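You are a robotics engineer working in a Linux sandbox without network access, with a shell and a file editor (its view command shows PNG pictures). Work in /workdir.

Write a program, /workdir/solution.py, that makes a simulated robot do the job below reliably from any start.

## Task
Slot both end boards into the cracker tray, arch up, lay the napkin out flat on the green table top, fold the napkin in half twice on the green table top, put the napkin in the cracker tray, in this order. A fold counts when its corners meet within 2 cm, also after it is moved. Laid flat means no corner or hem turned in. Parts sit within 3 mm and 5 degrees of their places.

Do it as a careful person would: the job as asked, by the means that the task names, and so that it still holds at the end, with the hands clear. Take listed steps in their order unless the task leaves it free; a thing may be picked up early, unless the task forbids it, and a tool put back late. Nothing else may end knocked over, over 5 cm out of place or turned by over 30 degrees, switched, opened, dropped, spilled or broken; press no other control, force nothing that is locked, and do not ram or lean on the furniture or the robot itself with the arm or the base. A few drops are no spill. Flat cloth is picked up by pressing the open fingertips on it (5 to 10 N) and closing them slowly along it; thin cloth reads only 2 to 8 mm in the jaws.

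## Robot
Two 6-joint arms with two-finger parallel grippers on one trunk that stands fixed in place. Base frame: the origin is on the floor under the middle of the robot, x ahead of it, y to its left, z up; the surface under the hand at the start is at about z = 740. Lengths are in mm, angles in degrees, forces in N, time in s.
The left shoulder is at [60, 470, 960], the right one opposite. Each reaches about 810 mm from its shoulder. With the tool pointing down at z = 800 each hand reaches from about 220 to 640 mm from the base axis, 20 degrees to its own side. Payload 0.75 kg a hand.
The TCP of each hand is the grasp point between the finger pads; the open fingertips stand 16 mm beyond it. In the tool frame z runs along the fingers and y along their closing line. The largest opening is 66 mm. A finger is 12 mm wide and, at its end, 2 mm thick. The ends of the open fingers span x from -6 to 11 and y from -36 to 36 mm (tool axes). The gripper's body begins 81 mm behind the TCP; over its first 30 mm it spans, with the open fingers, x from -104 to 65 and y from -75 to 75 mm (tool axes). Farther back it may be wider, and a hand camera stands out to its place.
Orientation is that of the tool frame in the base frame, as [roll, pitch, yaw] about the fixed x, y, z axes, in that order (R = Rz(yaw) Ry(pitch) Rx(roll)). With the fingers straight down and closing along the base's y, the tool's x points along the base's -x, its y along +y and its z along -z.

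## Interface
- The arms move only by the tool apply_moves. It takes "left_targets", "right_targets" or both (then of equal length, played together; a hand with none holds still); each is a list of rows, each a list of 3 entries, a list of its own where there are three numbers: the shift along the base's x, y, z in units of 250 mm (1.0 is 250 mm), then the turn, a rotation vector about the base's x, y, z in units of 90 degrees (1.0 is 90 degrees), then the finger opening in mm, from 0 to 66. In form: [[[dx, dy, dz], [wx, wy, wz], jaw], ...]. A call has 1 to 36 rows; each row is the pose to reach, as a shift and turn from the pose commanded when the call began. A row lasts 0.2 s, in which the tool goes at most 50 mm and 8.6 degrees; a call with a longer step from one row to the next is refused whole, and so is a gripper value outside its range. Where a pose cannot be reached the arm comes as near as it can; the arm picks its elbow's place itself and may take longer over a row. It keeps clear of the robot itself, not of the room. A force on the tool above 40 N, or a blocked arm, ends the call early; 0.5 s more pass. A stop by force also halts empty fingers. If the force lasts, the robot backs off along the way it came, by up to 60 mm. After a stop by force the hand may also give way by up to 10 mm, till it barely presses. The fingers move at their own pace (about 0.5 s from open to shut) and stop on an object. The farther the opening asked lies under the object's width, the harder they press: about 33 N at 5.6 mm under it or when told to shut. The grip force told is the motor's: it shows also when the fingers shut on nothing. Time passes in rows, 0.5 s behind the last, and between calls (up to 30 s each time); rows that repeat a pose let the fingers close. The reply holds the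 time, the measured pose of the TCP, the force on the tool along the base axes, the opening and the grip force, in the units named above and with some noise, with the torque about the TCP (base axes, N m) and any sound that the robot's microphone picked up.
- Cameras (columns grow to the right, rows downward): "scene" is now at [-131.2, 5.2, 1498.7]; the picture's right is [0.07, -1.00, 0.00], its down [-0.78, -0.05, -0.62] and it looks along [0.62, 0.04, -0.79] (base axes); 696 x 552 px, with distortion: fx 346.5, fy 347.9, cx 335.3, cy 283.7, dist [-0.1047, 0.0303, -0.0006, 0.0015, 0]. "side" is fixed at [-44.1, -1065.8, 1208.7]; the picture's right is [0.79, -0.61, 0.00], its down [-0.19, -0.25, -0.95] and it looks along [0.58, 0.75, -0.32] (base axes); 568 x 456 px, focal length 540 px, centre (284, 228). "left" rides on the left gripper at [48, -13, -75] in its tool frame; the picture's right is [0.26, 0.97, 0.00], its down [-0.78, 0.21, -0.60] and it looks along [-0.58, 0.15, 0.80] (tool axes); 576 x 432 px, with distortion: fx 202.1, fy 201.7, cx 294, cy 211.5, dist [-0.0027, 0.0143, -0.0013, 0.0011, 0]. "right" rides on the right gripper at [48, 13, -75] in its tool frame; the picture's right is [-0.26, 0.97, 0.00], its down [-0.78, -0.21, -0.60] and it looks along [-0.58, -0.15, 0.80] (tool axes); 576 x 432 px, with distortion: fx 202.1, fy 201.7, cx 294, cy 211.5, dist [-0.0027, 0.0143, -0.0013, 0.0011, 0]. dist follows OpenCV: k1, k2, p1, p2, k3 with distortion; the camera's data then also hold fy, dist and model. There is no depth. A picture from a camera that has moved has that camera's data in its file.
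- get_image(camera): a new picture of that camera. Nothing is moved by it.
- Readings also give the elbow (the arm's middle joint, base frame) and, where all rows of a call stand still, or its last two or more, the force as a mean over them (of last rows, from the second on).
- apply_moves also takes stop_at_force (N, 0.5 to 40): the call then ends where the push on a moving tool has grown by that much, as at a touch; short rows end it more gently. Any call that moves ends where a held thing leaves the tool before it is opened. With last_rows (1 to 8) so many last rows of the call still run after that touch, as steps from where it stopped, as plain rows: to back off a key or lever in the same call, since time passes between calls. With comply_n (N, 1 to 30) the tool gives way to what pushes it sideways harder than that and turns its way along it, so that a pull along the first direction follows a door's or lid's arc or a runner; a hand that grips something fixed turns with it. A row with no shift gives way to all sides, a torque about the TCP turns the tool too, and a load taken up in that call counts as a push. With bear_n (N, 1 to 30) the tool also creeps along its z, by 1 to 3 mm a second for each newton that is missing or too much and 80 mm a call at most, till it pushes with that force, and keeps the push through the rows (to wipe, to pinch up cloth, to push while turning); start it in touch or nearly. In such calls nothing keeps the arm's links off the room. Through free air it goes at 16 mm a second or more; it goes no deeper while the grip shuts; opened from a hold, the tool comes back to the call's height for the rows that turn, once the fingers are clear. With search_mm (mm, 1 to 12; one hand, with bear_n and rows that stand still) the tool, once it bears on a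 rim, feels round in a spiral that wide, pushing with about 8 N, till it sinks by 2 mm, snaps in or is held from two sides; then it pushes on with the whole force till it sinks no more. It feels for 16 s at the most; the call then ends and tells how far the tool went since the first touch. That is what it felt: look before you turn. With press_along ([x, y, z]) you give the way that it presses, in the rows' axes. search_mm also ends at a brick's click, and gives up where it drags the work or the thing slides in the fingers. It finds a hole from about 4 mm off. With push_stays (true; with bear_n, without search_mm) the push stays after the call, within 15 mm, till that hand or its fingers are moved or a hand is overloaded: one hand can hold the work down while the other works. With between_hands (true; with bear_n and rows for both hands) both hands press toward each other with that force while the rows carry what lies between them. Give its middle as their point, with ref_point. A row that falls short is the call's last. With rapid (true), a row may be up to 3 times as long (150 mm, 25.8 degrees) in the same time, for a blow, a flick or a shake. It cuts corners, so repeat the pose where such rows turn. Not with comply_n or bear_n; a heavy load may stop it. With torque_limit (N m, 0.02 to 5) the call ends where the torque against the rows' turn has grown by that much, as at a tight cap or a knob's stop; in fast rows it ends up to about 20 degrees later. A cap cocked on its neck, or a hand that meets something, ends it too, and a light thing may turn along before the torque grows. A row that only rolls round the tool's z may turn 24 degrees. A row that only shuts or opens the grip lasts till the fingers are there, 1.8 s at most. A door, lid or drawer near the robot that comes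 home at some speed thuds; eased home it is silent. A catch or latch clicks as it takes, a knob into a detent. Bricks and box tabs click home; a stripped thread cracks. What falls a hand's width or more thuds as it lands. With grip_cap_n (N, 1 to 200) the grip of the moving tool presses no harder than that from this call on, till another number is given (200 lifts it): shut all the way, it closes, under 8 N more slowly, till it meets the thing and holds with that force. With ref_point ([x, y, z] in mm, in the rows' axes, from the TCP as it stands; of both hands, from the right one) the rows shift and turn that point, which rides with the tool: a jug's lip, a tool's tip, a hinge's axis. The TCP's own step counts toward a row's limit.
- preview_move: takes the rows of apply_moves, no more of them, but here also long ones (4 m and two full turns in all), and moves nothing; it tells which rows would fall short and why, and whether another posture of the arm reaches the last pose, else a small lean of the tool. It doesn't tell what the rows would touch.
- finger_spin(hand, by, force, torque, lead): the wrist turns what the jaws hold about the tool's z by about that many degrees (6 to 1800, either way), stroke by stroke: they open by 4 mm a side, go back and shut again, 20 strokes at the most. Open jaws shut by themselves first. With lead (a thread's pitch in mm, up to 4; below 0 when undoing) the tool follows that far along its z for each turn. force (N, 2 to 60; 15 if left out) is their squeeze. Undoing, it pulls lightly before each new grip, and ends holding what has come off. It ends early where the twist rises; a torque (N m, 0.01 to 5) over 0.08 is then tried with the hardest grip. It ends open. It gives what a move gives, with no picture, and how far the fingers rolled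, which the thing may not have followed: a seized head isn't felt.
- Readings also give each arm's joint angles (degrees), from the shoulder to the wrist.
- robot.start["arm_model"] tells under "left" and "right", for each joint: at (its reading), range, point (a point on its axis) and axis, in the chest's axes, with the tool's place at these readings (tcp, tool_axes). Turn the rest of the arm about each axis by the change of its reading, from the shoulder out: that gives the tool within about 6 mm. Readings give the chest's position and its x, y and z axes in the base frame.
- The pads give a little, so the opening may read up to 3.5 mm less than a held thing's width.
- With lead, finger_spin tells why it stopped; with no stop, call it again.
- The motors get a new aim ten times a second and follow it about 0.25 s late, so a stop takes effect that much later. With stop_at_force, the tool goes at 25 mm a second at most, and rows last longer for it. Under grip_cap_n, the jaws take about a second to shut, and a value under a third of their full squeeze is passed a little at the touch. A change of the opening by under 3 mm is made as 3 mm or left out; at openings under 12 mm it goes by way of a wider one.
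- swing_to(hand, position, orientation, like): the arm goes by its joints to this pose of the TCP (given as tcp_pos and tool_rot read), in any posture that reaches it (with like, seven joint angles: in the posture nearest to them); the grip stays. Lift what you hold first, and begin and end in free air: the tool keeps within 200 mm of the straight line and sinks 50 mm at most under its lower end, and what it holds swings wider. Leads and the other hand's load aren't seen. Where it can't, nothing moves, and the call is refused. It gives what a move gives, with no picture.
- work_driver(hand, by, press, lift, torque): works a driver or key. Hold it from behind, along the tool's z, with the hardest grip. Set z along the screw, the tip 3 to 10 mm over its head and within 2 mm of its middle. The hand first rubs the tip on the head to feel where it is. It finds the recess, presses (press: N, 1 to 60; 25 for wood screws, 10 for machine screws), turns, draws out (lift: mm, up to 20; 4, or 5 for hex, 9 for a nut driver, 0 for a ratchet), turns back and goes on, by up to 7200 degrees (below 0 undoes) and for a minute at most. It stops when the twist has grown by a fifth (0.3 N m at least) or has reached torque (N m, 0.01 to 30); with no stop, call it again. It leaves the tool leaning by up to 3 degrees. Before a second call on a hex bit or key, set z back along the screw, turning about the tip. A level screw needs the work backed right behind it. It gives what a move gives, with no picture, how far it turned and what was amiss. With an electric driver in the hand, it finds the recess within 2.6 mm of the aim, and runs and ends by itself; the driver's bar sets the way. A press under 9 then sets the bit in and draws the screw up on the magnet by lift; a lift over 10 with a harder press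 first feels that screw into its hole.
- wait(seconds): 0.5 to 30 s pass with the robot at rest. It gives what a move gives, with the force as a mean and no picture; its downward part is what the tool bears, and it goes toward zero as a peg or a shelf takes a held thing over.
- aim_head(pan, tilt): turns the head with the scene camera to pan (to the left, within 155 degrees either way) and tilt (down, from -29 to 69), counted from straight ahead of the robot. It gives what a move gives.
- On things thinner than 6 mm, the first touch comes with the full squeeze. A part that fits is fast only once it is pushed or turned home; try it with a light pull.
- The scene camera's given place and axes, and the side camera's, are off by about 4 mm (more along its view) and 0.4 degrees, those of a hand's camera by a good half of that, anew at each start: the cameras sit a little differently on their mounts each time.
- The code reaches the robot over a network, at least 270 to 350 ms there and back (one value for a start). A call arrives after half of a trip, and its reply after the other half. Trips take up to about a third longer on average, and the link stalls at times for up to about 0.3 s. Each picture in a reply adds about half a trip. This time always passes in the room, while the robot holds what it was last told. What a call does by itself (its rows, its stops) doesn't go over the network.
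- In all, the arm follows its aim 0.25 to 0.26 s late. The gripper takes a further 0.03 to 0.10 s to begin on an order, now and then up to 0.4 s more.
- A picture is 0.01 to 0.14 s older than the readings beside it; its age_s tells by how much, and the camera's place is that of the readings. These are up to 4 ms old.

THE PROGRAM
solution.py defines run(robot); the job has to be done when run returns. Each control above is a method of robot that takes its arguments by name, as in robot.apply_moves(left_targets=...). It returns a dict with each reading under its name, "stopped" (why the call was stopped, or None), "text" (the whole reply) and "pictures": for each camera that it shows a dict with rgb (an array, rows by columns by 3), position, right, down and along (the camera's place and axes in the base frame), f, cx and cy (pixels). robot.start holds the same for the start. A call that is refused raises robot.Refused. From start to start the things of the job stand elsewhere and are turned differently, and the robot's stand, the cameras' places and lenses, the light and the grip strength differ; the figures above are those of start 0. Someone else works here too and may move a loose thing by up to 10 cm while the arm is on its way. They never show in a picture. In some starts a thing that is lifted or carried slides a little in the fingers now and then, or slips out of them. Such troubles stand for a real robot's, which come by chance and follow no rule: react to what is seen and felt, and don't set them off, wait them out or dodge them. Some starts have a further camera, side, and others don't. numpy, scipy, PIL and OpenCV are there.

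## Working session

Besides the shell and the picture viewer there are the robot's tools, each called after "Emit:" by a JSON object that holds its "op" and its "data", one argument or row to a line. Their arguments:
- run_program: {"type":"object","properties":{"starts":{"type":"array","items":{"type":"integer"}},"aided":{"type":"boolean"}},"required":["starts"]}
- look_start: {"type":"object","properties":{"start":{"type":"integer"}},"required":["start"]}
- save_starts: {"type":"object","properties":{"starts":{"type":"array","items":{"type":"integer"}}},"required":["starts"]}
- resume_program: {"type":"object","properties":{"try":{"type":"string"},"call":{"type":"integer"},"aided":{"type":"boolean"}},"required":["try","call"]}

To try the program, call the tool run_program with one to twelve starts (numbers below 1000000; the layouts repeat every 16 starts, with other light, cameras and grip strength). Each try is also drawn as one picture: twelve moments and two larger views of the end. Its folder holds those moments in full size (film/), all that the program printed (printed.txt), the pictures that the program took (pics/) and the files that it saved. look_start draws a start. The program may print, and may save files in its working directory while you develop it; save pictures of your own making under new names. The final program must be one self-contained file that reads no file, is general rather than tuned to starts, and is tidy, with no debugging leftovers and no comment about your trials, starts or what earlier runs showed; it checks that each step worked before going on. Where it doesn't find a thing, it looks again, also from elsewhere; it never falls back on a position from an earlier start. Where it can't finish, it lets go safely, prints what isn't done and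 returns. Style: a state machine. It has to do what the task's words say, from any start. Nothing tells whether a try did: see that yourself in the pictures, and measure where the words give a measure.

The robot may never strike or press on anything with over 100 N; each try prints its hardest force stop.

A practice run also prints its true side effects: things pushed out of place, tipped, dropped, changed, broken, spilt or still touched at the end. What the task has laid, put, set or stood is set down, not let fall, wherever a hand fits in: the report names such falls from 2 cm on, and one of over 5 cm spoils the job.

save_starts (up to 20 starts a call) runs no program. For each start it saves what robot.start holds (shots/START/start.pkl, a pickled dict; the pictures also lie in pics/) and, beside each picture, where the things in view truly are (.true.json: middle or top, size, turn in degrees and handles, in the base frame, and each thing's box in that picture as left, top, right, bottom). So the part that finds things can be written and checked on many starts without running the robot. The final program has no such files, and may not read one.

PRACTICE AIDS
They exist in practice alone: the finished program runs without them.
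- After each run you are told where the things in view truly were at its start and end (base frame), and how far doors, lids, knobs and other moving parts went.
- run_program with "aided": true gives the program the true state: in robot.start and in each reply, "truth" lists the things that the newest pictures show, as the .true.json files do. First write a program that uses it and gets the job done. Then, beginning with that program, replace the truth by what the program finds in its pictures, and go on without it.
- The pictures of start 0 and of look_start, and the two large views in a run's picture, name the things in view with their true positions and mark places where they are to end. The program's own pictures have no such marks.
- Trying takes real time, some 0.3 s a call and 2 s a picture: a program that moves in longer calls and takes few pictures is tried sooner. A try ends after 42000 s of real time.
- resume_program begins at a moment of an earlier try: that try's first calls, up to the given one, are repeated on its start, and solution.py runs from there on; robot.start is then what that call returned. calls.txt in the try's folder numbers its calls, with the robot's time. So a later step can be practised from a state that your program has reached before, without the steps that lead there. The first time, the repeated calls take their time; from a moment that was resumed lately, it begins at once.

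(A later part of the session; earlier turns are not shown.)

```bash
cd /workdir; cat src/a_geom.py src/b_fit.py
```

```text
"""Assembles the cracker tray, lays the napkin flat, folds it twice and puts it in the tray."""
import math

import cv2
import numpy as np
from scipy import ndimage, optimize, spatial
from scipy.spatial.transform import Rotation

# ---------------------------------------------------------------- geometry (mm, degrees)

TABLE_Z = 740.0
UP = np.array([0.0, 0.0, 1.0])


def unit(v):
    v = np.asarray(v, float)
    return v / max(np.linalg.norm(v), 1e-9)


def heading(angle):
    """Level unit vector at this angle from the base's x."""
    return np.array([math.cos(math.radians(angle)), math.sin(math.radians(angle)), 0.0])


def bearing(v):
    return math.degrees(math.atan2(v[1], v[0]))


def wrap(angle, period=360.0):
    return (angle + period / 2) % period - period / 2


def turn(vector):
    """Rotation matrix of a rotation vector."""
    return cv2.Rodrigues(np.radians(np.asarray(vector, float)))[0]


def turn_vector(matrix):
    return Rotation.from_matrix(matrix).as_rotvec(degrees=True)


def rot_x(angle):
    c, s = math.cos(math.radians(angle)), math.sin(math.radians(angle))
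    return np.array([[1, 0, 0], [0, c, -s], [0, s, c]])


def rot_y(angle):
    c, s = math.cos(math.radians(angle)), math.sin(math.radians(angle))
    return np.array([[c, 0, s], [0, 1, 0], [-s, 0, c]])


def rot_z(angle):
    c, s = math.cos(math.radians(angle)), math.sin(math.radians(angle))
    return np.array([[c, -s, 0], [s, c, 0], [0, 0, 1]])


def pose(position=(0, 0, 0), rotation=None):
    out = np.eye(4)
    out[:3, 3] = position
    if rotation is not None:
        out[:3, :3] = rotation
    return out


def inverse(T):
    return pose(-T[:3, :3].T @ T[:3, 3], T[:3, :3].T)


def apply(T, points):
    return np.asarray(points, float) @ T[:3, :3].T + T[:3, 3]


def shifted(T, shift):
    return pose(T[:3, 3] + shift, T[:3, :3])


def blend(A, B, part):
    """The pose this part of the way from A to B."""
    swing = turn_vector(B[:3, :3] @ A[:3, :3].T)
    return pose(A[:3, 3] + part * (B[:3, 3] - A[:3, 3]), turn(part * swing) @ A[:3, :3])


def apart(A, B):
    """Distance and angle between two poses."""
    return np.linalg.norm(A[:3, 3] - B[:3, 3]), np.linalg.norm(turn_vector(A[:3, :3] @ B[:3, :3].T))


def yaw_of(T):
    return bearing(T[:3, 0])


# ---------------------------------------------------------------- arm kinematics

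SHOULDER = {"left": np.array([60.0, 470.0, 960.0]), "right": np.array([60.0, -470.0, 960.0])}
UPPER_ARM = np.array([60.0, 0.0, 300.0])
FOREARM, WRIST_TO_TCP, TIP = 300.0, 199.7, 16.0
JOINT_LOW = np.array([-175.0, -104.0, 14.0, -175.0, -105.0, -175.0])
JOINT_HIGH = np.array([175.0, 70.0, 178.0, 175.0, 126.0, 175.0])


def forward(hand, q):
    upper = rot_z(q[0]) @ rot_y(q[1])
    fore = upper @ rot_y(q[2])
    tool = fore @ rot_z(q[3]) @ rot_y(q[4]) @ rot_z(q[5])
    return pose(SHOULDER[hand] + upper @ UPPER_ARM + FOREARM * fore[:, 2] + WRIST_TO_TCP * tool[:, 2], tool)


def joints_for(hand, T):
    """Joint angles (elbow up, wrist unflipped) for a tool pose, or None beyond the arm's length."""
    wrist = T[:3, 3] - WRIST_TO_TCP * T[:3, 2] - SHOULDER[hand]
    upper, crank = np.linalg.norm(UPPER_ARM), math.degrees(math.atan2(UPPER_ARM[0], UPPER_ARM[2]))
    cosine = (wrist @ wrist - upper ** 2 - FOREARM ** 2) / (2 * upper * FOREARM)
    if abs(cosine) > 1:
        return None
    bend = math.acos(cosine)
    rise = math.atan2(math.hypot(wrist[0], wrist[1]), wrist[2]) - math.atan2(
        FOREARM * math.sin(bend), upper + FOREARM * cosine)
    q = [bearing(wrist), math.degrees(rise) - crank, math.degrees(bend) + crank]
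    M = (rot_z(q[0]) @ rot_y(q[1] + q[2])).T @ T[:3, :3]
    return np.array(q + [bearing(M[:, 2]), math.degrees(math.acos(np.clip(M[2, 2], -1, 1))),
                         bearing([-M[2, 0], M[2, 1]])])


# ---------------------------------------------------------------- pictures and fitting of solid models

class Play:
    """An unknown small shift and turn, and how large (mm, degrees) it may be."""

    def __init__(self, shift=0.0, twist=0.0):
        self.spread = np.maximum(np.r_[np.broadcast_to(shift, 3), np.broadcast_to(twist, 3)], 1e-3)
        self.change, self.error = np.zeros(6), self.spread

    @property
    def matrix(self):
        return pose(self.change[:3], turn(self.change[3:]))


class Frame:
    """A pose to be estimated: a guess in its parent's axes, and the play that it has."""

    def __init__(self, guess, play=None, parent=None):
        self.guess, self.play, self.parent = guess, play, parent

    @property
    def local(self):
        return self.guess if self.play is None else self.guess @ self.play.matrix

    @property
    def world(self):
        return self.local if self.parent is None else self.parent.world @ self.local

    def chain(self):
        """This frame and its ancestors, as far as they have play."""
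        return [self] * (self.play is not None) + ([] if self.parent is None else self.parent.chain())


class Shot:
    """One picture, its lens and the frame of its camera."""

    def __init__(self, picture, frame):
        self.frame = frame
        self.rgb = np.asarray(picture["rgb"], np.float32)
        self.focal = np.array([picture["f"], picture.get("fy", picture["f"])], float)
        self.centre = np.array([picture["cx"], picture["cy"]], float)
        self.dist = np.asarray(picture.get("dist", np.zeros(5)), float)
        self.hand = None
        self.hidden = np.zeros(self.rgb.shape[:2], np.uint8)
        self.smooth = cv2.GaussianBlur(self.rgb, (0, 0), 0.7)
        log = np.log(self.smooth + 4)
        red, yellow, light = log[..., 0] - log[..., 1], log[..., 1] - log[..., 2], self.smooth[..., 1]
        lit = light > 45
        green = lit & (red < np.percentile(red[lit], 2) + 0.07) if lit.any() else ~lit
        self.table_rgb = np.median(self.smooth[green], axis=0)
        self.red = red - np.median(red[green])
        self.yellow = yellow - np.median(yellow[green])
        self.light = light / np.median(light[green])

    def lens(self, local):
        """Pixels of points given in the camera's axes."""
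        x, y = (local[..., :2] / np.maximum(local[..., 2:], 1.0)).T
        k1, k2, p1, p2, _ = self.dist
        r = np.minimum(x * x + y * y, 3.5)
        k = 1 + k1 * r + k2 * r * r
        bent = [x * k + 2 * p1 * x * y + p2 * (r + 2 * x * x), y * k + 2 * p2 * x * y + p1 * (r + 2 * y * y)]
        return np.array(bent).T * self.focal + self.centre

    def pixels(self, points):
        return self.lens(apply(inverse(self.frame.world), points))

    def rays(self, pixels):
        K = np.array([[self.focal[0], 0, self.centre[0]], [0, self.focal[1], self.centre[1]], [0, 0, 1]])
        flat = cv2.undistortPoints(np.asarray(pixels, float).reshape(-1, 1, 2), K, self.dist)[:, 0]
        return np.c_[flat, np.ones(len(flat))] @ self.frame.world[:3, :3].T

    def on_level(self, pixels, z=TABLE_Z):
        eye, rays = self.frame.world[:3, 3], self.rays(pixels)
        return eye + rays * ((z - eye[2]) / np.minimum(rays[:, 2], -1e-3))[:, None]

    def sample(self, image, pixels, outside=0):
        pixels = np.asarray(pixels, np.float32)
        return cv2.remap(image, pixels[..., 0], pixels[..., 1], cv2.INTER_LINEAR,
                         borderMode=cv2.BORDER_CONSTANT, borderValue=outside)

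    def clear(self, pixels):
        """Which of these pixels lie in the picture and are not covered by the robot."""
        return self.sample(self.hidden, pixels, 255) == 0

    def hide(self, points, margin):
        """Marks the outline of a convex part of the robot as covered."""
        local = apply(inverse(self.frame.world), points)
        local[:, 2] = np.maximum(local[:, 2], 12.0)
        hull = cv2.convexHull(np.clip(self.lens(local), -3000, 3000).astype(np.int32))
        cv2.fillConvexPoly(self.hidden, hull, 255)
        cv2.polylines(self.hidden, [hull], True, 255, 2 * margin)


def box(xs, ys, zs):
    return np.array([[x, y, z] for x in xs for y in ys for z in zs], float)


class Solid:
    """A union of convex parts, with points spread along its edges."""

    def __init__(self, parts, pitch=5.0, above=-np.inf):
        self.parts, self.planes, ends = parts, [], []
        for part in parts:
            hull = spatial.ConvexHull(part)
            self.planes.append(np.unique(hull.equations.round(6), axis=0))
            for i, others in enumerate(hull.neighbors):
                for j in others:
                    if j > i and hull.equations[i, :3] @ hull.equations[j, :3] < 0.995:
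                        ends.append(part[np.intersect1d(hull.simplices[i], hull.simplices[j])])
        points, along = [], []
        for a, b in ends:
            length = np.linalg.norm(b - a)
            count = max(int(length / pitch), 2 if length > 7 else 1)
            points += [a + (b - a) * (k + 0.5) / count for k in range(count)]
            along += [unit(b - a)] * count
        points, along = np.array(points), np.array(along)
        first = np.array([unit(np.cross(a, [0.31, 0.57, 0.76])) for a in along])
        filled = sum(self.contains(points + 0.2 * (math.cos(a) * first + math.sin(a) * np.cross(along, first)))
                     for a in np.arange(48) * math.pi / 24 + 0.01) / 48
        ridge = (filled < 0.485) & (points[:, 2] > above)
        self.points, self.along = points[ridge], along[ridge]

    def contains(self, points):
        return np.any([(points @ p[:, :3].T + p[:, 3]).max(axis=1) < 0 for p in self.planes], axis=0)

    def depth(self, eye, rays):
        """For each ray the multiple of it at which it enters the solid (inf where it misses)."""
        nearest = np.full(len(rays), np.inf)
        for planes in self.planes:
            rate = rays @ planes[:, :3].T
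            rate[np.abs(rate) < 1e-9] = 1e-9
            cross = -(planes[:, :3] @ eye + planes[:, 3]) / rate
            enter = np.where(rate < 0, cross, 0).max(axis=1)
            leave = np.where(rate > 0, cross, np.inf).min(axis=1)
            nearest = np.where(enter < leave, np.minimum(nearest, enter), nearest)
        return nearest


class Body:
    """A solid at a frame."""

    def __init__(self, solid, frame):
        self.solid, self.frame = solid, frame

    def depth(self, eye, rays):
        back = inverse(self.frame.world)
        return self.solid.depth(apply(back, eye), rays @ back[:3, :3].T)


class Edges:
    """The edge points of a body that one picture can show, and where the picture has them."""

    def __init__(self, shot, body, scene):
        self.shot, self.body = shot, body
        T, camera = body.frame.world, shot.frame.world
        points, eye = apply(T, body.solid.points), camera[:3, 3]
        along = body.solid.along @ T[:3, :3].T
        rays, at = points - eye, shot.pixels(points)
        tangent = shot.pixels(points + along) - at
        stretch = np.linalg.norm(tangent, axis=1)
        keep = (rays @ camera[:3, 2] > 15) & shot.clear(at[None])[0]
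        keep &= stretch > 0.25 * shot.focal[0] / np.linalg.norm(rays, axis=1)
        keep &= np.min([b.depth(eye, rays) for b in scene], axis=0) > 1 - 0.6 / np.linalg.norm(rays, axis=1)
        self.local, self.at = body.solid.points[keep], at[keep]
        self.tangent = tangent[keep] / stretch[keep, None]
        self.normal = self.tangent[:, ::-1] * [1, -1]
        self.density = np.minimum(stretch[keep] * 2.5, 1.0)
        self.scene, self.found, self.weight = scene, self.at, np.zeros(len(self.at))

    def profiles(self, image, steps):
        spots = self.at[:, None] + steps[None, :, None] * self.normal[:, None]
        values = sum(self.shot.sample(image, spots + k * self.tangent[:, None]) for k in (-1, 0, 1)) / 3
        return values, self.shot.clear(spots)

    def seek_outline(self, reach, likeness):
        """Finds where the outline leaves the body's colour."""
        eye = self.shot.frame.world[:3, 3]
        free = [np.isinf(np.min([b.depth(eye, self.shot.rays(self.at + side * 2.0 * self.normal))
                                 for b in self.scene], axis=0)) for side in (1, -1)]
        self.normal = self.normal * np.where(free[0], 1, -1)[:, None]
        steps = np.arange(-reach - 3, reach + 3.1)
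        values, clear = self.profiles(likeness, steps)
        drop = ndimage.correlate1d(values, np.array([1, 1, 1, 0, -1, -1, -1]) / 3, axis=1)
        drop = np.where(ndimage.minimum_filter1d(clear, 7, axis=1), drop, 0)[:, 3:-3]
        best = np.argmax(drop * (1 - 0.4 * (steps[3:-3] / reach) ** 2), axis=1)
        self.found = self.at + steps[3:-3][best, None] * self.normal
        self.weight = (free[0] != free[1]) * (drop[np.arange(len(best)), best] > 0.35) * self.density

    def seek_edge(self, reach):
        """Finds the nearest clear step in colour or brightness."""
        steps = np.arange(-reach - 1.0, reach + 1.01, 0.5)
        values, clear = self.profiles(self.shot.smooth, steps)
        step = (values[:, 2:] - values[:, :-2]) / (np.median(values[..., 1], axis=1)[:, None, None] + 30)
        size = np.sqrt(step.mean(axis=2) ** 2 + 4 * (step[..., 0] - step[..., 1]) ** 2)
        left, mid, right = size[:, :-2], size[:, 1:-1], size[:, 2:]
        peak = (mid > left) & (mid >= right) & ndimage.minimum_filter1d(clear, 5, axis=1)[:, 2:-2]
        offset = steps[2:-2] + 0.25 * (right - left) / np.maximum(2 * mid - left - right, 1e-6)
        score = np.where(peak, np.sqrt(mid) / (1 + (offset / (0.6 * reach)) ** 2), 0)
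        rows, best = np.arange(len(score)), np.argmax(score, axis=1)
        self.found = self.at + np.where(peak, offset, 0)[rows, best, None] * self.normal
        self.weight = peak[rows, best] * np.clip((mid[rows, best] - 0.015) / 0.05, 0, 1) * self.density

    def misses(self):
        at = self.shot.pixels(apply(self.body.frame.world, self.local))
        return np.sum((at - self.found) * self.normal, axis=1)

    def agreement(self, within=0.8):
        """The share of the edge points that the picture confirms."""
        hit = (self.weight > 0.3 * self.density) & (np.abs(self.misses()) < within)
        return float(np.sum(hit * self.density) / max(np.sum(self.density), 12.0))

    def slopes(self, plays):
        """How the misses change with the plays."""
        points = apply(self.body.frame.world, self.local)
        at = self.shot.pixels(points)
        pull = np.stack([np.sum((self.shot.pixels(points + 0.1 * e) - at) * self.normal, axis=1) / 0.1
                         for e in np.eye(3)], axis=1)
        J = np.zeros((len(points), 6 * len(plays)))
        for sign, chain in ((1, self.body.frame.chain()), (-1, self.shot.frame.chain())):
            for frame in chain:
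                k, T = 6 * plays.index(frame.play), frame.world
                J[:, k:k + 3] += sign * pull @ T[:3, :3] @ turn(frame.play.change[3:]).T
                J[:, k + 3:k + 6] += sign * np.radians(np.cross(points - T[:3, 3], pull) @ T[:3, :3])
        return J


def adjust(measures, scale):
    """Takes up the plays so that the measures' misses (of about this size in pixels) get least."""
    plays = list(dict.fromkeys(f.play for m in measures for f in m.shot.frame.chain() + m.body.frame.chain()))
    if not plays:
        return
    prior = 1 / np.concatenate([p.spread for p in plays]) ** 2
    for _ in range(4):
        H, g = np.diag(prior), prior * np.concatenate([p.change for p in plays])
        for measure in measures:
            miss, J = measure.misses(), measure.slopes(plays)
            weight = measure.weight / (1 + (miss / scale) ** 2) ** 2 / (1.5 * scale) ** 2
            H, g = H + J.T @ (J * weight[:, None]), g + J.T @ (weight * miss)
        doubt = np.linalg.inv(H)
        for play, step, error in zip(plays, (doubt @ g).reshape(-1, 6), np.sqrt(np.diag(doubt)).reshape(-1, 6)):
            play.change, play.error = play.change - step, error


def wood_likeness(shot):
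    return np.clip((shot.red - 0.10) / 0.18, 0, 1)


def board_likeness(shot):
    return wood_likeness(shot) * np.clip((0.95 - shot.light) / 0.25, 0, 1)


def finger_likeness(shot):
    return np.clip((0.62 - shot.light) / 0.25, 0, 1)


def fit(shots, bodies, others=(), outline=(), edge=(3, 2, 1.5), likeness=wood_likeness):
    """Fits the bodies to the pictures: first by their outlines, then by all edges, within these reaches."""
    scene, measures = list(bodies) + list(others), []
    for coarse, reach in [(True, r) for r in outline] + [(False, r) for r in edge]:
        measures = [m for m in (Edges(s, b, scene) for s in shots for b in bodies) if len(m.at)]
        for measure in measures:
            if coarse:
                measure.seek_outline(reach, likeness(measure.shot))
            else:
                measure.seek_edge(reach)
        adjust(measures, reach * (0.6 if coarse else 0.4))
    found = {(m.shot, m.body): m.agreement() for m in measures}
    return np.array([[found.get((s, b), 0.0) for b in bodies] for s in shots])
```

```bash
cd /workdir; cat src/c_robot.py src/d_survey.py
```

```text
# ---------------------------------------------------------------- the robot

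class Setback(Exception):
    """A step did not work out; the state machine looks again and decides what to do."""


JOINT_AXES = (2, 1, 1, 2, 1, 2)
DEAD_BAND = np.array([0.33, 0.62, 0.50, 0.22, 0.22, 0.22])
PAD_X = 4.2
CAMERA_AT = np.array([48.0, 0.0, -75.0])
BLADE = np.vstack([box([-1.0, 9.4], [0.0, 0.8], [TIP]),
                   [[-17.2, 4.4, -30], [22.5, 4.4, -30], [-13.0, 20.0, -30], [17.4, 23.5, -30]]])
FINGER_COVER = [np.vstack([box([-1, 10], [0, 2], [TIP]), box([-25], [6, 12], [-54]),
                           box([22], [4, 24], [-32]), box([24], [4, 30], [-62])]),
                np.vstack([box([-25, 22], [6, 58], [-70, -40]), box([31], [8, 44], [-70, -46])])]
HAND_COVER = [box([-35, 65], [-78, 78], [-125, -68]), box([-110, 40], [-35, 35], [-215, -100])]


def finger_parts(parts, gap):
    return [(part + [0, gap / 2, 0]) * [1, side, 1] for side in (1, -1) for part in parts]


def tool_pose(point, yaw, lean=0.0, toward=None):
    """The tool with its x toward the bearing yaw and its fingers leaning toward another (or the same) bearing."""
    toward = yaw if toward is None else toward
    return pose(point, turn(-heading(toward + 90) * lean) @ rot_z(yaw + 180) @ rot_y(180))


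def viewing_pose(target, eye, yaw, slant=0.0):
    """The tool with its camera at eye and the target this many degrees off the fingers' line, toward the tool's -x."""
    start = tool_pose((0, 0, 0), yaw, -slant, yaw + 180)[:3, :3]
    have, want = start @ rot_y(-slant)[:, 2], unit(np.asarray(target) - eye)
    rotation = turn(unit(np.cross(have, want)) * math.degrees(math.acos(np.clip(have @ want, -1, 1)))) @ start
    return pose(eye - rotation @ CAMERA_AT, rotation)


def camera_pose(picture):
    u, _, v = np.linalg.svd(np.column_stack([picture["right"], picture["down"], picture["along"]]))
    return pose(picture["position"], u @ v)


class Arm:
    """One arm: its readings, and what is known about the errors in them."""

    def __init__(self, name, reply):
        self.name, self.jaw = name, 66.0
        self.offsets, self.mount = np.zeros(6), np.eye(4)
        self.lead = np.zeros(6)
        self.read(reply)

    def read(self, reply):
        rotation = Rotation.from_euler("xyz", reply[self.name + "_tool_rot"], degrees=True).as_matrix()
        self.reading = pose(reply[self.name + "_tcp_pos"], rotation)
        self.gap, self.force = reply[self.name + "_finger_gap"], np.array(reply[self.name + "_force"], float)
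        told = np.delete(reply[self.name + "_joint angles"], 2) * ([-1, 1, 1, -1, 1, -1] if self.name == "left" else 1)
        exact = joints_for(self.name, self.reading)
        self.q = exact if exact is not None and np.abs(exact - told).max() < 1.5 else told

    @property
    def pose(self):
        return forward(self.name, self.q + self.offsets)

    @property
    def tip(self):
        return apply(self.pose, [PAD_X, 0, TIP])

    def joints(self, T):
        q = joints_for(self.name, T)
        if q is None:
            raise Setback(f"a pose is out of the {self.name} arm's reach")
        return q - self.offsets

    def slack(self, T):
        """Degrees left to the nearest joint's end or the wrist's straight posture; below 0 out of reach."""
        q = joints_for(self.name, T)
        if q is None:
            return -90.0
        q = q - self.offsets
        return min(np.min(q - JOINT_LOW), np.min(JOINT_HIGH - q), q[4] - 8.0)

    def covers(self):
        """Convex hulls round the arm's links, in the base frame."""
        q = self.q + self.offsets
        upper = pose(SHOULDER[self.name], rot_z(q[0]) @ rot_y(q[1]))
        fore = upper @ pose(UPPER_ARM, rot_y(q[2]))
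        return ([apply(upper, box([-35, 35], [-55, 55], [-60, 330])),
                 apply(fore, box([-35, 35], [-50, 50], [-90, 130])), apply(fore, box([-38, 38], [-35, 35], [130, 330]))]
                + [apply(self.pose, part) for part in HAND_COVER + finger_parts(FINGER_COVER, self.gap)])


class Rig:
    """Moves the arms to true poses and takes pictures with calibrated cameras."""

    def __init__(self, robot):
        self.robot = robot
        self.left, self.right = Arm("left", robot.start), Arm("right", robot.start)
        self.head_error = np.eye(4)

    def call(self, control, **arguments):
        try:
            reply = getattr(self.robot, control)(**arguments)
        except self.robot.Refused as refusal:
            raise Setback(f"{control} was refused: {refusal}") from None
        if "left_tcp_pos" in reply:
            self.left.read(reply)
            self.right.read(reply)
        return reply

    def look(self, arm=None, shift=1.0, twist=0.4):
        """A picture from an arm's camera, or from the scene camera."""
        name = "scene" if arm is None else arm.name
        picture = self.call("get_image", camera=name)["pictures"][name]
        if arm is None:
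            shot = Shot(picture, Frame(camera_pose(picture) @ self.head_error, Play(shift, 0.3 * twist)))
        else:
            hand = Frame(arm.pose, Play(shift, twist))
            shot = Shot(picture, Frame(inverse(arm.reading) @ camera_pose(picture) @ arm.mount, parent=hand))
            shot.hand = hand
            for part in finger_parts(FINGER_COVER, arm.gap):
                shot.hide(apply(arm.pose, part), 3)
        for other in (self.left, self.right):
            for part in other.covers() if other is not arm else ():
                shot.hide(part, 2)
        return shot

    def play(self, tracks, **options):
        """Runs one call of rows (joint angles, opening) per arm, each joint led through its dead band."""
        arguments, ends = {}, {}
        for arm, rows in tracks.items():
            start, lead, last, targets = forward(arm.name, arm.q + arm.lead), arm.lead, arm.q, []
            for q, jaw in rows:
                push = np.clip(np.abs(q - last) / 0.08 - 0.5, 0, 1)
                lead = lead + push * (np.sign(q - last) * DEAD_BAND - lead)
                last = np.where(push > 0, q, last)
                T = forward(arm.name, q + lead)
                targets.append([((T[:3, 3] - start[:3, 3]) / 250).tolist(),
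                                (turn_vector(T[:3, :3] @ start[:3, :3].T) / 90).tolist(), float(jaw)])
            arguments[arm.name + "_targets"], ends[arm], arm.jaw = targets, rows[-1][0] + lead, rows[-1][1]
        reply = self.call("apply_moves", **arguments, **options)
        for arm, end in ends.items():
            arm.lead = np.clip(end - arm.q, -DEAD_BAND, DEAD_BAND)
        return reply

    def run_joints(self, tracks, **options):
        count = len(next(iter(tracks.values())))
        for first in range(0, count, 36):
            reply = self.play({arm: rows[first:first + 36] for arm, rows in tracks.items()}, **options)
            if reply["stopped"]:
                break
        return reply

    def move(self, paths, jaw=None, speed=170.0, hold=0, by_joints=False, **options):
        """Moves arms together along paths of true poses, at this many mm a second at most."""
        paths = {arm: [arm.pose] + (path if isinstance(path, list) else [path]) for arm, path in paths.items()}
        tracks = {arm: [] for arm in paths}
        for leg in range(1, len(next(iter(paths.values())))):
            curves = {arm: self.curve(arm, *path[leg - 1:leg + 1], by_joints) for arm, path in paths.items()}
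            count = max(self.row_count(arm, curve, speed) for arm, curve in curves.items())
            for arm, curve in curves.items():
                opening = arm.jaw if jaw is None else jaw.get(arm, arm.jaw) if isinstance(jaw, dict) else jaw
                tracks[arm] += [(curve((k + 1) / count), opening) for k in range(count)]
        return self.run_joints({arm: rows + rows[-1:] * hold for arm, rows in tracks.items()}, **options)

    @staticmethod
    def curve(arm, A, B, by_joints):
        if by_joints:
            a, b = arm.joints(A), arm.joints(B)
            return lambda part: a + part * (b - a)
        return lambda part: arm.joints(blend(A, B, part))

    @staticmethod
    def row_count(arm, curve, speed):
        poses = [forward(arm.name, curve(part)) for part in np.linspace(0, 1, 7)]
        length, angle = 6 * np.max([apart(a, b) for a, b in zip(poses, poses[1:])], axis=0)
        return max(math.ceil(length / min(speed * 0.2, 36.0)), math.ceil(angle / 6.2), 1)

    def settle(self, goals, within=1.5, tries=2):
        """Corrects the arms until they stand this close to their goals."""
        for _ in range(tries):
            off = {arm: T for arm, T in goals.items() if np.dot(apart(arm.pose, T), [1.0, 1.5]) > within}
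            if off:
                self.move(off, speed=80)

    def travel(self, goals, jaw=None, height=900.0):
        """Takes arms to poses by way of a safe height."""
        paths = {}
        for arm, goal in goals.items():
            ends = [self.raised(arm, T, height) for T in (arm.pose, goal)]
            paths[arm] = ends + [goal]
        reply = self.move(paths, jaw, by_joints=True)
        for arm, goal in goals.items():
            if reply["stopped"] or apart(arm.pose, goal)[0] > 30:
                raise Setback(f"the {arm.name} arm did not arrive")

    @staticmethod
    def raised(arm, T, height):
        for part in (1.0, 0.75, 0.5, 0.25):
            higher = shifted(T, UP * part * max(height - T[2, 3], 0))
            if arm.slack(higher) > 0:
                return higher
        return T

    def grip(self, arms, jaw, **options):
        """Opens or shuts the fingers where the hands stand."""
        return self.play({arm: [(arm.q, jaw)] * 2 for arm in arms}, **options)


# ---------------------------------------------------------------- the things, and finding them

WALL_TOP, TRAY_FLOOR, SLOT_Y, TRAY_INSIDE = 42.0, 8.0, 116.0, 104.0
BOARD_HALF, BOARD_HEIGHT, RACK_FLOOR, RACK_PITCH = 114.0, 58.0, 6.0, 22.0


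def tray_parts():
    parts = [box([-125, 125], [-128, 128], [0, TRAY_FLOOR])]
    for sx in (1, -1):
        parts.append(box([115 * sx, 125 * sx], [-128, 128], [0, WALL_TOP]))
        for sy in (1, -1):
            for back, face, lip in ((128, 121.9, 123.9), (104, 110.1, 108.1)):
                xs = [107 * sx, 116 * sx]
                parts.append(np.vstack([box(xs, [back * sy, face * sy], [1, WALL_TOP - 6]),
                                        box(xs, [back * sy, lip * sy], [WALL_TOP])]))
    return parts


TRAY = Solid(tray_parts())
BOARD = Solid([np.vstack([box([-BOARD_HALF, BOARD_HALF], [-5, 5], [0, 36]),
                          box([-50, 50], [-5, 5], [BOARD_HEIGHT])])], 4.0)
RACK = Solid([box([-60, 60], [-38, 38], [0, RACK_FLOOR])]
             + [box([-60, 60], ys, [0, 18]) for ys in ([-38, -28.3], [-15.7, 15.7], [28.3, 38])])


class Chart:
    """A level grid over the table, with rows along x and columns along y."""

    def __init__(self, x=(150, 1000), y=(-700, 750), cell=3.0):
        self.origin, self.cell = np.array([x[0], y[0]], float), cell
        self.x, self.y = np.meshgrid(np.arange(*x, cell), np.arange(*y, cell), indexing="ij")

    def pixels(self, shot, z):
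        points = np.c_[self.x.ravel(), self.y.ravel(), np.full(self.x.size, z)]
        return shot.pixels(points).reshape(*self.x.shape, 2)

    def place(self, cells, z=TABLE_Z):
        """Base-frame points of (row, column) pairs."""
        cells = np.asarray(cells, float)
        return np.concatenate([self.origin + cells * self.cell, np.full(cells.shape[:-1] + (1,), z)], axis=-1)

    def cells(self, points):
        return (np.asarray(points, float)[..., :2] - self.origin) / self.cell

    def value(self, image, points):
        return ndimage.map_coordinates(np.asarray(image, np.float32), self.cells(points).T, order=1)

    def polygon(self, points):
        mask = np.zeros(self.x.shape, np.uint8)
        cv2.fillPoly(mask, [np.round(self.cells(points)[:, ::-1] * 16).astype(np.int32)], 1, shift=4)
        return mask > 0


def patches(mask):
    """The connected parts of a mask, the largest first."""
    labels, count = ndimage.label(mask)
    sizes = np.bincount(labels.ravel(), minlength=count + 1)[1:]
    return [labels == k + 1 for k in np.argsort(-sizes)[:8]]


def convex(mask):
    out = np.zeros(mask.shape, np.uint8)
    cv2.fillConvexPoly(out, cv2.convexHull(cv2.findNonZero(mask.astype(np.uint8))), 1)
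    return out > 0


def green_likeness(shot):
    return (np.clip((0.11 - shot.red) / 0.04, 0, 1) * np.clip((shot.light - 0.3) / 0.1, 0, 1)
            * np.clip((shot.yellow + 0.2) / 0.06, 0, 1))


def table_region(shot, chart):
    """The bare green on the chart, and the whole table top that it spans."""
    pixels = chart.pixels(shot, TABLE_Z)
    green = ndimage.binary_opening((shot.sample(green_likeness(shot), pixels) > 0.5) & shot.clear(pixels), iterations=2)
    parts = patches(green)
    if not parts:
        raise Setback("the green table top is not in view")
    green = np.any([p for p in parts if p.sum() > 0.03 * parts[0].sum()], axis=0)
    return green, convex(green)


def on_table(T, shift=15.0, twist=5.0):
    """A frame that is free to slide and turn on the table."""
    return Frame(pose([T[0, 3], T[1, 3], TABLE_Z], rot_z(yaw_of(T))), Play([shift, shift, 0], [0, 0, twist]))


def best_fit(shot, candidates, others=(), **options):
    """Fits each candidate list of bodies to a fixed camera; returns the best list and its agreement."""
    camera, results = shot.frame, []
    shot.frame = Frame(camera.world)
    for bodies in candidates:
        results.append((fit([shot], bodies, others, **options).mean(), bodies))
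    shot.frame = camera
    score, bodies = max(results, key=lambda r: r[0])
    return bodies, score


def find_tray(shot):
    """The tray's pose from a picture of the whole table, or None."""
    chart = Chart(cell=5.0)
    table = ndimage.binary_dilation(table_region(shot, chart)[1], iterations=2)
    pixels = chart.pixels(shot, TABLE_Z + 20)
    votes = np.where(shot.clear(pixels), (shot.sample(wood_likeness(shot), pixels) - 0.5) * table, 0).astype(np.float32)
    found = []
    for yaw in range(0, 90, 5):
        grid = np.stack(np.mgrid[-42:43, -42:43], axis=-1) * chart.cell @ rot_z(yaw)[:2, :2]
        reach = np.abs(grid).max(axis=-1)
        stencil = np.where(reach < 127, 1.0, np.where(reach < 150, -1.5, 0)).astype(np.float32)
        score = cv2.filter2D(votes, -1, stencil, borderType=cv2.BORDER_CONSTANT)
        found.append((score.max(), yaw, np.unravel_index(score.argmax(), score.shape)))
    _, yaw, cell = max(found)
    candidates = [[Body(TRAY, on_table(pose(chart.place(cell), rot_z(yaw + quarter))))] for quarter in (0, 90)]
    bodies, score = best_fit(shot, candidates, outline=(10, 6, 3), edge=(2, 1.5))
    return bodies[0].frame.world if score > 0.5 else None


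def rack_bodies(frame, sides):
    """The rack with a board in these of its slots (-1 and 1 along its y)."""
    return [Body(RACK, frame)] + [
        Body(BOARD, Frame(pose([0, side * RACK_PITCH, RACK_FLOOR]), Play([8, 0.7, 0.1], [2, 0.1, 0.3]), frame))
        for side in sides]


def find_rack(shot, count, others):
    """The bodies of the rack and of the boards in it (its y points away from the robot), or None."""
    chart = Chart()
    table = table_region(shot, chart)[1]
    pixels = chart.pixels(shot, TABLE_Z + 35)
    dark = (shot.sample(board_likeness(shot), pixels) > 0.6) & shot.clear(pixels) & table
    for body in others:
        if body.solid is TRAY:
            dark &= ~chart.polygon(apply(body.frame.world, 135 * np.array([[1, 1, 0], [1, -1, 0], [-1, -1, 0], [-1, 1, 0]])))
    candidates = []
    for part in patches(ndimage.binary_opening(dark, iterations=2))[:3]:
        points = chart.place(np.argwhere(part))
        if len(points) * chart.cell ** 2 < 2500:
            continue
        yaw = wrap(bearing(np.linalg.eigh(np.cov(points[:, :2].T))[1][:, 1]) + 90, 180) - 90
        for sides in ([(-1, 1)] if count == 2 else [(1,), (-1,)]):
            middle = points.mean(axis=0) - heading(yaw + 90) * RACK_PITCH * np.mean(sides)
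            candidates += [rack_bodies(on_table(pose(middle + heading(yaw + 90) * off, rot_z(yaw)), 20, 8), sides)
                           for off in (-10, 0, 10)]
    if not candidates:
        return None
    bodies, score = best_fit(shot, candidates, others, outline=(8, 5, 3), edge=(2, 1.5))
    return bodies if score > 0.45 else None


def measure_mount(shot, arm):
    """Where the hand's camera sits, from the fingers' outline in its picture."""
    camera, hidden = shot.frame, shot.hidden
    shot.frame, shot.hidden = Frame(camera.guess, Play([1.6, 1.6, 3.0])), np.zeros_like(hidden)
    blades = [Body(Solid([part], 2.0, above=-14.0), Frame(pose())) for part in finger_parts([BLADE], arm.gap)]
    score = fit([shot], blades, outline=(14, 8, 4), edge=(2.5, 2), likeness=finger_likeness).mean()
    change, shot.frame, shot.hidden = shot.frame.play.change[:3], camera, hidden
    return change if score > 0.45 else None


def calibrate(rig, scene, views, tray):
    """Finds joint offsets and camera mounts from views of the tray; views are (arm, joint readings, shot, mount)."""
    joints = {arm: [Play(0, np.eye(3)[axis] * spread) for axis, spread in zip(JOINT_AXES, (1.2, 0.6, 0.6, 3, 2, 3))]
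              for arm in (rig.left, rig.right)}
    seen = {arm: [m for a, _, _, m in views if a is arm and m is not None] for arm in joints}
    mounts = {arm: (pose(np.median(seen[arm], axis=0)), Play([0.5, 0.5, 0.8], 0.25)) if seen[arm]
              else (pose(), Play([1.6, 1.6, 3.0], 0.25)) for arm in joints}
    body = Body(TRAY, on_table(tray))
    targets = []
    for arm, q, shot, _ in views:
        targets.append(shot.frame.world)
        links = [pose(SHOULDER[arm.name], rot_z(q[0])), pose((0, 0, 0), rot_y(q[1])), pose(UPPER_ARM, rot_y(q[2])),
                 pose(UP * FOREARM, rot_z(q[3])), pose((0, 0, 0), rot_y(q[4])), pose((0, 0, 0), rot_z(q[5]))]
        frame = None
        for link, play in zip(links, joints[arm]):
            frame = Frame(link, play, frame)
        hand = Frame(pose(UP * WRIST_TO_TCP), Play(0.5, 0.2), frame)
        shot.frame = Frame(shot.frame.guess @ mounts[arm][0], mounts[arm][1], hand)
    scene.frame = Frame(scene.frame.guess, Play([2.5, 2.5, 5.0], 0.3))
    shots = [shot for _, _, shot, _ in views]
    measures = []
    for shot, target in zip(shots, targets):
        chain, shot.frame = shot.frame, Frame(target)
        measures.append(Edges(shot, body, [body]))
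        measures[-1].seek_edge(2)
        shot.frame = chain
    for scale in (30, 8, 2):
        adjust(measures, scale)
    fit([scene], [Body(TRAY, Frame(body.frame.world))], outline=(5, 3), edge=())
    scores = fit([scene] + shots, [body], edge=(2, 1.5))
    if scores.min() < 0.4:
        raise Setback("the views of the tray do not agree")
    for arm in joints:
        arm.offsets = np.array([play.change[3 + axis] for axis, play in zip(JOINT_AXES, joints[arm])])
        arm.mount = mounts[arm][0] @ mounts[arm][1].matrix
    rig.head_error = scene.frame.play.matrix
    return body.frame.world
```

```bash
cd /workdir; cat dev/harness.py dev/common.py dev/u.py dev/v.py build.sh; ls dev runs
```

```text
# ================= dev harness (not part of the final program)
import pickle, time, traceback, os, sys
np.set_printoptions(precision=1, suppress=True, linewidth=200)
def _strip(r):
    r = dict(r)
    if r.get("pictures"): r["pictures"] = {k: {a: b for a, b in p.items() if a != "rgb"} for k, p in r["pictures"].items()}
    return r
class Recorder:
    def __init__(s, robot):
        s._r, s.start, s.Refused = robot, robot.start, robot.Refused
        s.log = [("start", {}, _strip(robot.start), 0)]; s.truth = robot.start.get("truth"); s.t0 = time.time(); s.time = robot.start.get("time", 0)
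        s.out = open("dev.txt", "w")
    def __getattr__(s, name):
        def f(**k):
            t = time.time()
            try: r = getattr(s._r, name)(**k)
            except s.Refused as e:
                s.log.append((name, k, {"refused": str(e)}, time.time() - t)); s.note("REFUSED", name, str(e)[:300]); raise
            s.log.append((name, k, _strip(r), time.time() - t))
            if r.get("truth"): s.truth = r["truth"]
            s.time = r.get("time", s.time)
            if r.get("stopped"): s.note("  stopped:", str(r["stopped"])[:200])
            for l in r.get("text", "").split("\n"):
                if "reach" in l or "sound" in l or "heard" in l: s.note("  text:", l[:200])
            return r
        return f
    def thing(s, name): return [t for t in s.truth or [] if t["name"] == name and "centre" in t]
    def note(s, *a):
        print("[%d t%.0f r%.0f]" % (len(s.log) - 1, s.time, time.time() - s.t0), *a, file=s.out); s.out.flush()
    def save(s): pickle.dump(s.log, open("log.pkl", "wb"))
R = None
def note(*a): R.note(*a)
def keep(rig, extra=None):
    pickle.dump(dict(head=rig.head_error, extra=extra, arms={a.name: (a.offsets, a.mount, a.lead, a.jaw) for a in (rig.left, rig.right)}), open("state_%d.pkl" % (len(R.log) - 1), "wb"))
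    R.note("kept state")
def restore(rig, path):
    d = pickle.load(open(path, "rb")); rig.head_error = d["head"]
    for a in (rig.left, rig.right): a.offsets, a.mount, a.lead, a.jaw = d["arms"][a.name]
    return d["extra"]
def run(robot):
    global R
    R = Recorder(robot)
    try: experiment(R)
    except Exception:
        R.note(traceback.format_exc()); print(traceback.format_exc()[-600:])
    finally:
        R.save(); print("calls", len(R.log) - 1, "sim %.0f real %.0f" % (R.time, time.time() - R.t0))
def park(rig, arms=None):
    goals={a:tool_pose([270,480 if a is rig.left else -520,1080],180) for a in arms or (rig.left,rig.right)}
    rig.travel(goals,jaw=66)
def do_calib(rig):
    L,Rr=rig.left,rig.right
    park(rig); rig.call("aim_head",pan=0.0,tilt=52.0)
    scene=rig.look(); tray=find_tray(scene); c=tray[:3,3]+UP*20
    views=[]
    plan=[[(Rr,c+[-80,-40,350],180,8),(L,np.array([380,330,1000]),90,52)],
          [(Rr,c+[-60,230,260],90,48)],
          [(Rr,c+[40,-120,280],90,0),(L,np.array([450,150,1000]),45,50)],
          [(Rr,c+[-100,-200,300],230,45),(L,np.array([330,20,1000]),100,45)]]
    for group in plan:
        rig.travel({a:viewing_pose(c,eye,yaw,sl) for a,eye,yaw,sl in group})
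        for a,*_ in group:
            sh=rig.look(a,15,5); m=measure_mount(sh,a)
            sc=fit([sh],[Body(TRAY,Frame(tray))],outline=(40,30,20,10,5))
            note(a.name,'view',sc*100,sh.hand.play.change,m)
            if sc.min()>0.5: views.append((a,a.q.copy(),sh,m))
    park(rig)
    scene=rig.look()
    tray=calibrate(rig,scene,views,tray)
    note('tray',tray[:3,3],yaw_of(tray),R.thing('cracker tray'),L.offsets,Rr.offsets,rig.head_error[:3,3],turn_vector(rig.head_error[:3,:3]))
    keep(rig,tray)
    return tray
def tip_pose(p,yaw,lean=0.0,toward=None):
    T=tool_pose(p,yaw,lean,toward); return T@pose([-PAD_X,0,-TIP])
def status(tag,*arms):
    note(tag,*[x for a in arms for x in (a.name,'tip',a.tip,'F',a.force,'gap',a.gap)])
def napkin():
    n=R.thing('napkin')[0]; note('napkin',n['own_corners'],'top',n['top_z'],'open',n['lies_open']); return np.array(n['own_corners']),np.array(n['centre'])
LAYOUT={(418.0, -350.0): 0, (449.0, -191.0): 1, (420.0, -344.0): 2, (424.0, -257.0): 3, (351.0, -256.0): 4, (412.0, -325.0): 5, (352.0, -332.0): 6, (462.0, -347.0): 7, (374.0, -252.0): 8, (362.0, -301.0): 9, (358.0, -330.0): 10, (400.0, -270.0): 11, (409.0, -299.0): 12, (363.0, -240.0): 13, (420.0, -298.0): 14, (360.0, -174.0): 15}
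def layout():
    c=R.thing('cracker tray')[0]['centre']; return LAYOUT[min(LAYOUT,key=lambda k:abs(k[0]-c[0])+abs(k[1]-c[1]))]
def topview(rig,name,arm=None):
    sh=rig.look(arm); ch=Chart((190,690),(-150,500),1.0)
    cv2.imwrite(name+'.png',sh.sample(sh.rgb,ch.pixels(sh,741))[::-1,::-1,::-1].astype(np.uint8)); napkin()
def lean_for(a,p,yaw,want=12):
    best=max((min(a.slack(tip_pose(p,yaw,l)),want)-0.05*abs(l),l) for l in range(-35,36,5))
    return best[1]
def pinch2(rig,goals,opening=40,force=7):
    """goals: arm -> (point, yaw)"""
    G={a:(np.array([p[0],p[1],TABLE_Z]),yaw) for a,(p,yaw) in goals.items()}
    lean={a:lean_for(a,p+UP*30,yaw,20) for a,(p,yaw) in G.items()}
    at=lambda h:{a:tip_pose(p+UP*h,yaw,lean[a]) for a,(p,yaw) in G.items()}
    rig.travel(at(50),jaw=opening,height=850); rig.move(at(12),speed=100); rig.move(at(3),speed=50)
    todo=list(G)
    rig.play({a:[(a.q,opening)]*3 for a in todo},bear_n=force,press_along=[0,0,-1]); status('bear',*G)
    for k in range(4):
        t=R.time; rig.play({a:[(a.q,0)] for a in todo},bear_n=force,press_along=[0,0,-1]); status('shut %.1fs'%(R.time-t),*G)
        todo=[a for a in todo if a.gap<1.2]
        if not todo: break
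        rig.play({a:[(a.joints(a.pose@pose([0,0,TIP])@pose((0,0,0),rot_x([1,-2,1,0][k]))@pose([0,0,-TIP])),opening+6)]*3 for a in todo},bear_n=force,press_along=[0,0,-1])
    else: raise Setback('pinch')
    rig.move(at(40),speed=100); status('lifted',*G)
    return lean
def reach(a,p,yaw,least=0):
    p=np.array(p,float); to=bearing(p-SHOULDER[a.name])
    for l in range(least,70,2):
        T=tip_pose(p,yaw,l,to)
        if a.slack(T)>9: return T
    raise Setback('reach %s'%p)
import sys,pickle,glob,json,os; sys.path.insert(0,'/workdir/src')
from a_geom import *
np.set_printoptions(precision=2,suppress=True,linewidth=200)
def rd(r,h): return pose(r[h+'_tcp_pos'],Rotation.from_euler('xyz',r[h+'_tool_rot'],degrees=True).as_matrix())
def plot(series,size=(420,260),title=''):
    W,H=size; im=np.full((H,W,3),255,np.uint8)
    X=np.concatenate([s[0] for s in series]); Y=np.concatenate([s[1] for s in series])
    x0,x1,y0,y1=X.min(),X.max()+1e-6,Y.min(),Y.max()+1e-6
    for k,s in enumerate(series):
        P=np.c_[30+(np.array(s[0])-x0)/(x1-x0)*(W-40),H-20-(np.array(s[1])-y0)/(y1-y0)*(H-40)].astype(np.int32)
        c=[(0,0,200),(200,0,0),(0,150,0),(0,0,0)][k%4]
        if len(s)<3: cv2.polylines(im,[P],False,c,1,cv2.LINE_AA)
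        for p in P: cv2.circle(im,tuple(map(int,p)),2,c,-1)
    cv2.putText(im,'%s x[%.1f,%.1f] y[%.1f,%.1f]'%(title,x0,x1,y0,y1),(2,12),0,.42,(0,0,0),1,cv2.LINE_AA)
    return im
def grid(ims,n):
    h=max(i.shape[0] for i in ims); w=max(i.shape[1] for i in ims)
    o=np.zeros((h*((len(ims)+n-1)//n),w*n,3),np.uint8)
    for k,i in enumerate(ims): o[k//n*h:k//n*h+i.shape[0],k%n*w:k%n*w+i.shape[1]]=i
    return o
from u import *
for f in sorted(glob.glob('/workdir/src/[b-y]_*.py')): exec(compile(open(f).read(),f,'exec'))
def draw(shot,bodies,others=(),k=2,crop=None):
    im=cv2.resize(shot.rgb[:,:,::-1].astype(np.uint8),None,fx=k,fy=k,interpolation=cv2.INTER_CUBIC)
    for c in cv2.findContours(shot.hidden,cv2.RETR_LIST,cv2.CHAIN_APPROX_NONE)[0]: cv2.polylines(im,[c*k],True,(255,128,0),1)
    A=[]
    for b in bodies:
        e=Edges(shot,b,list(bodies)+list(others))
        if not len(e.at): continue
        e.seek_edge(1.5); A.append(e.at)
        for p,w,m in zip(e.at,e.weight/e.density,e.misses()):
            cv2.circle(im,tuple(np.round(((p+.5)*k-.5)*16).astype(int)),14,(255,255,0) if w>.3 and abs(m)<.8 else (0,0,255),-1,cv2.LINE_AA,4)
    if crop and A:
        A=np.vstack(A); a=np.maximum((A.min(0)-crop)*k,0).astype(int); b=((A.max(0)+crop)*k).astype(int); im=im[a[1]:b[1],a[0]:b[0]]
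    return im
class Fake:
    class Refused(Exception): pass
    def __init__(s,start): s.start=start
    def get_image(s,camera): return {'pictures':s.start['pictures']}
def start_rig(s): return Rig(Fake(pickle.load(open(f'/workdir/shots/{s}/start.pkl','rb'))))
def start_truth(s): return json.load(open(f'/workdir/shots/{s}/pics/000_scene.true.json'))['things']
def load_log(run):
    d=glob.glob(f'/workdir/runs/{run}*')[0] if not os.path.isdir(run) else run
    L=pickle.load(open(d+'/log.pkl','rb')); files=sorted(glob.glob(d+'/pics/*.png'))
    by={}
    for f in files: by.setdefault(os.path.basename(f)[:-4].split('_')[1],[]).append(f)
    for cam,fs in by.items():
        ents=[e[2]['pictures'][cam] for e in L if cam in (e[2].get('pictures') or {})]
        for p,f in zip(ents[::-1],fs[::-1]): p['rgb']=cv2.imread(f)[:,:,::-1].copy(); p['file']=f
    return L
class Replay:
    class Refused(Exception): pass
    def __init__(s,L,at=0):
        s.L=L; s.k=at
        s.start=[e[2] for e in L[:at+1] if 'left_tcp_pos' in e[2]][-1]; s.truth=L[at][2].get('truth')
    def thing(s, name): return [t for t in s.truth or [] if t["name"] == name and "centre" in t]
    def __getattr__(s,name):
        def f(**k):
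            s.k+=1; n,_,r,_=s.L[s.k]
            assert n==name,(s.k,n,name)
            if 'refused' in r: raise s.Refused(r['refused'])
            if r.get('truth'): s.truth=r['truth']
            return r
        return f
def restore(rig, path):
    d = pickle.load(open(path, "rb")); rig.head_error = d["head"]
    for a in (rig.left, rig.right): a.offsets, a.mount, a.lead, a.jaw = d["arms"][a.name]
    return d["extra"]
def shot_at(L,k,state=None,**kw):
    g=Rig(Replay(L,k-1))
    if state: restore(g,state)
    cam=L[k][1]['camera']
    return g,g.look(None if cam=='scene' else getattr(g,cam),**kw)
#!/bin/bash
# build.sh            -> final program;  build.sh dev/x.py ... -> with harness and experiment
cd /workdir
if [ $# -eq 0 ]; then cat src/[a-z]_*.py > solution.py; else cat src/[a-z]_*.py dev/harness.py "$@" > solution.py; fi
python3 -m py_compile solution.py && rm -rf __pycache__; wc -l solution.py
dev:
base0.py
cal5.pkl
common.py
e1.py
e2.py
e3.py
e4.py
e5.py
e6.py
e7.py
e8.py
harness.py
m.py
m2.py
models0.py
t1.py
t10.py
t11.py
t12.py
t13.py
t2.py
t3.py
t4.py
t5.py
t6.py
t7.py
t8.py
t9.py
u.py
v.py

runs:
002_start0
003_start0
004_start10
004_start4
004_start5
004_start6
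005_start0
005_start3
005_start5
005_start9
006_start0
006_start10
006_start11
006_start3
006_start4
006_start5
006_start6
006_start9
007_start9
008_start9
009_start9
010_start9
011_start9
012_start9
```

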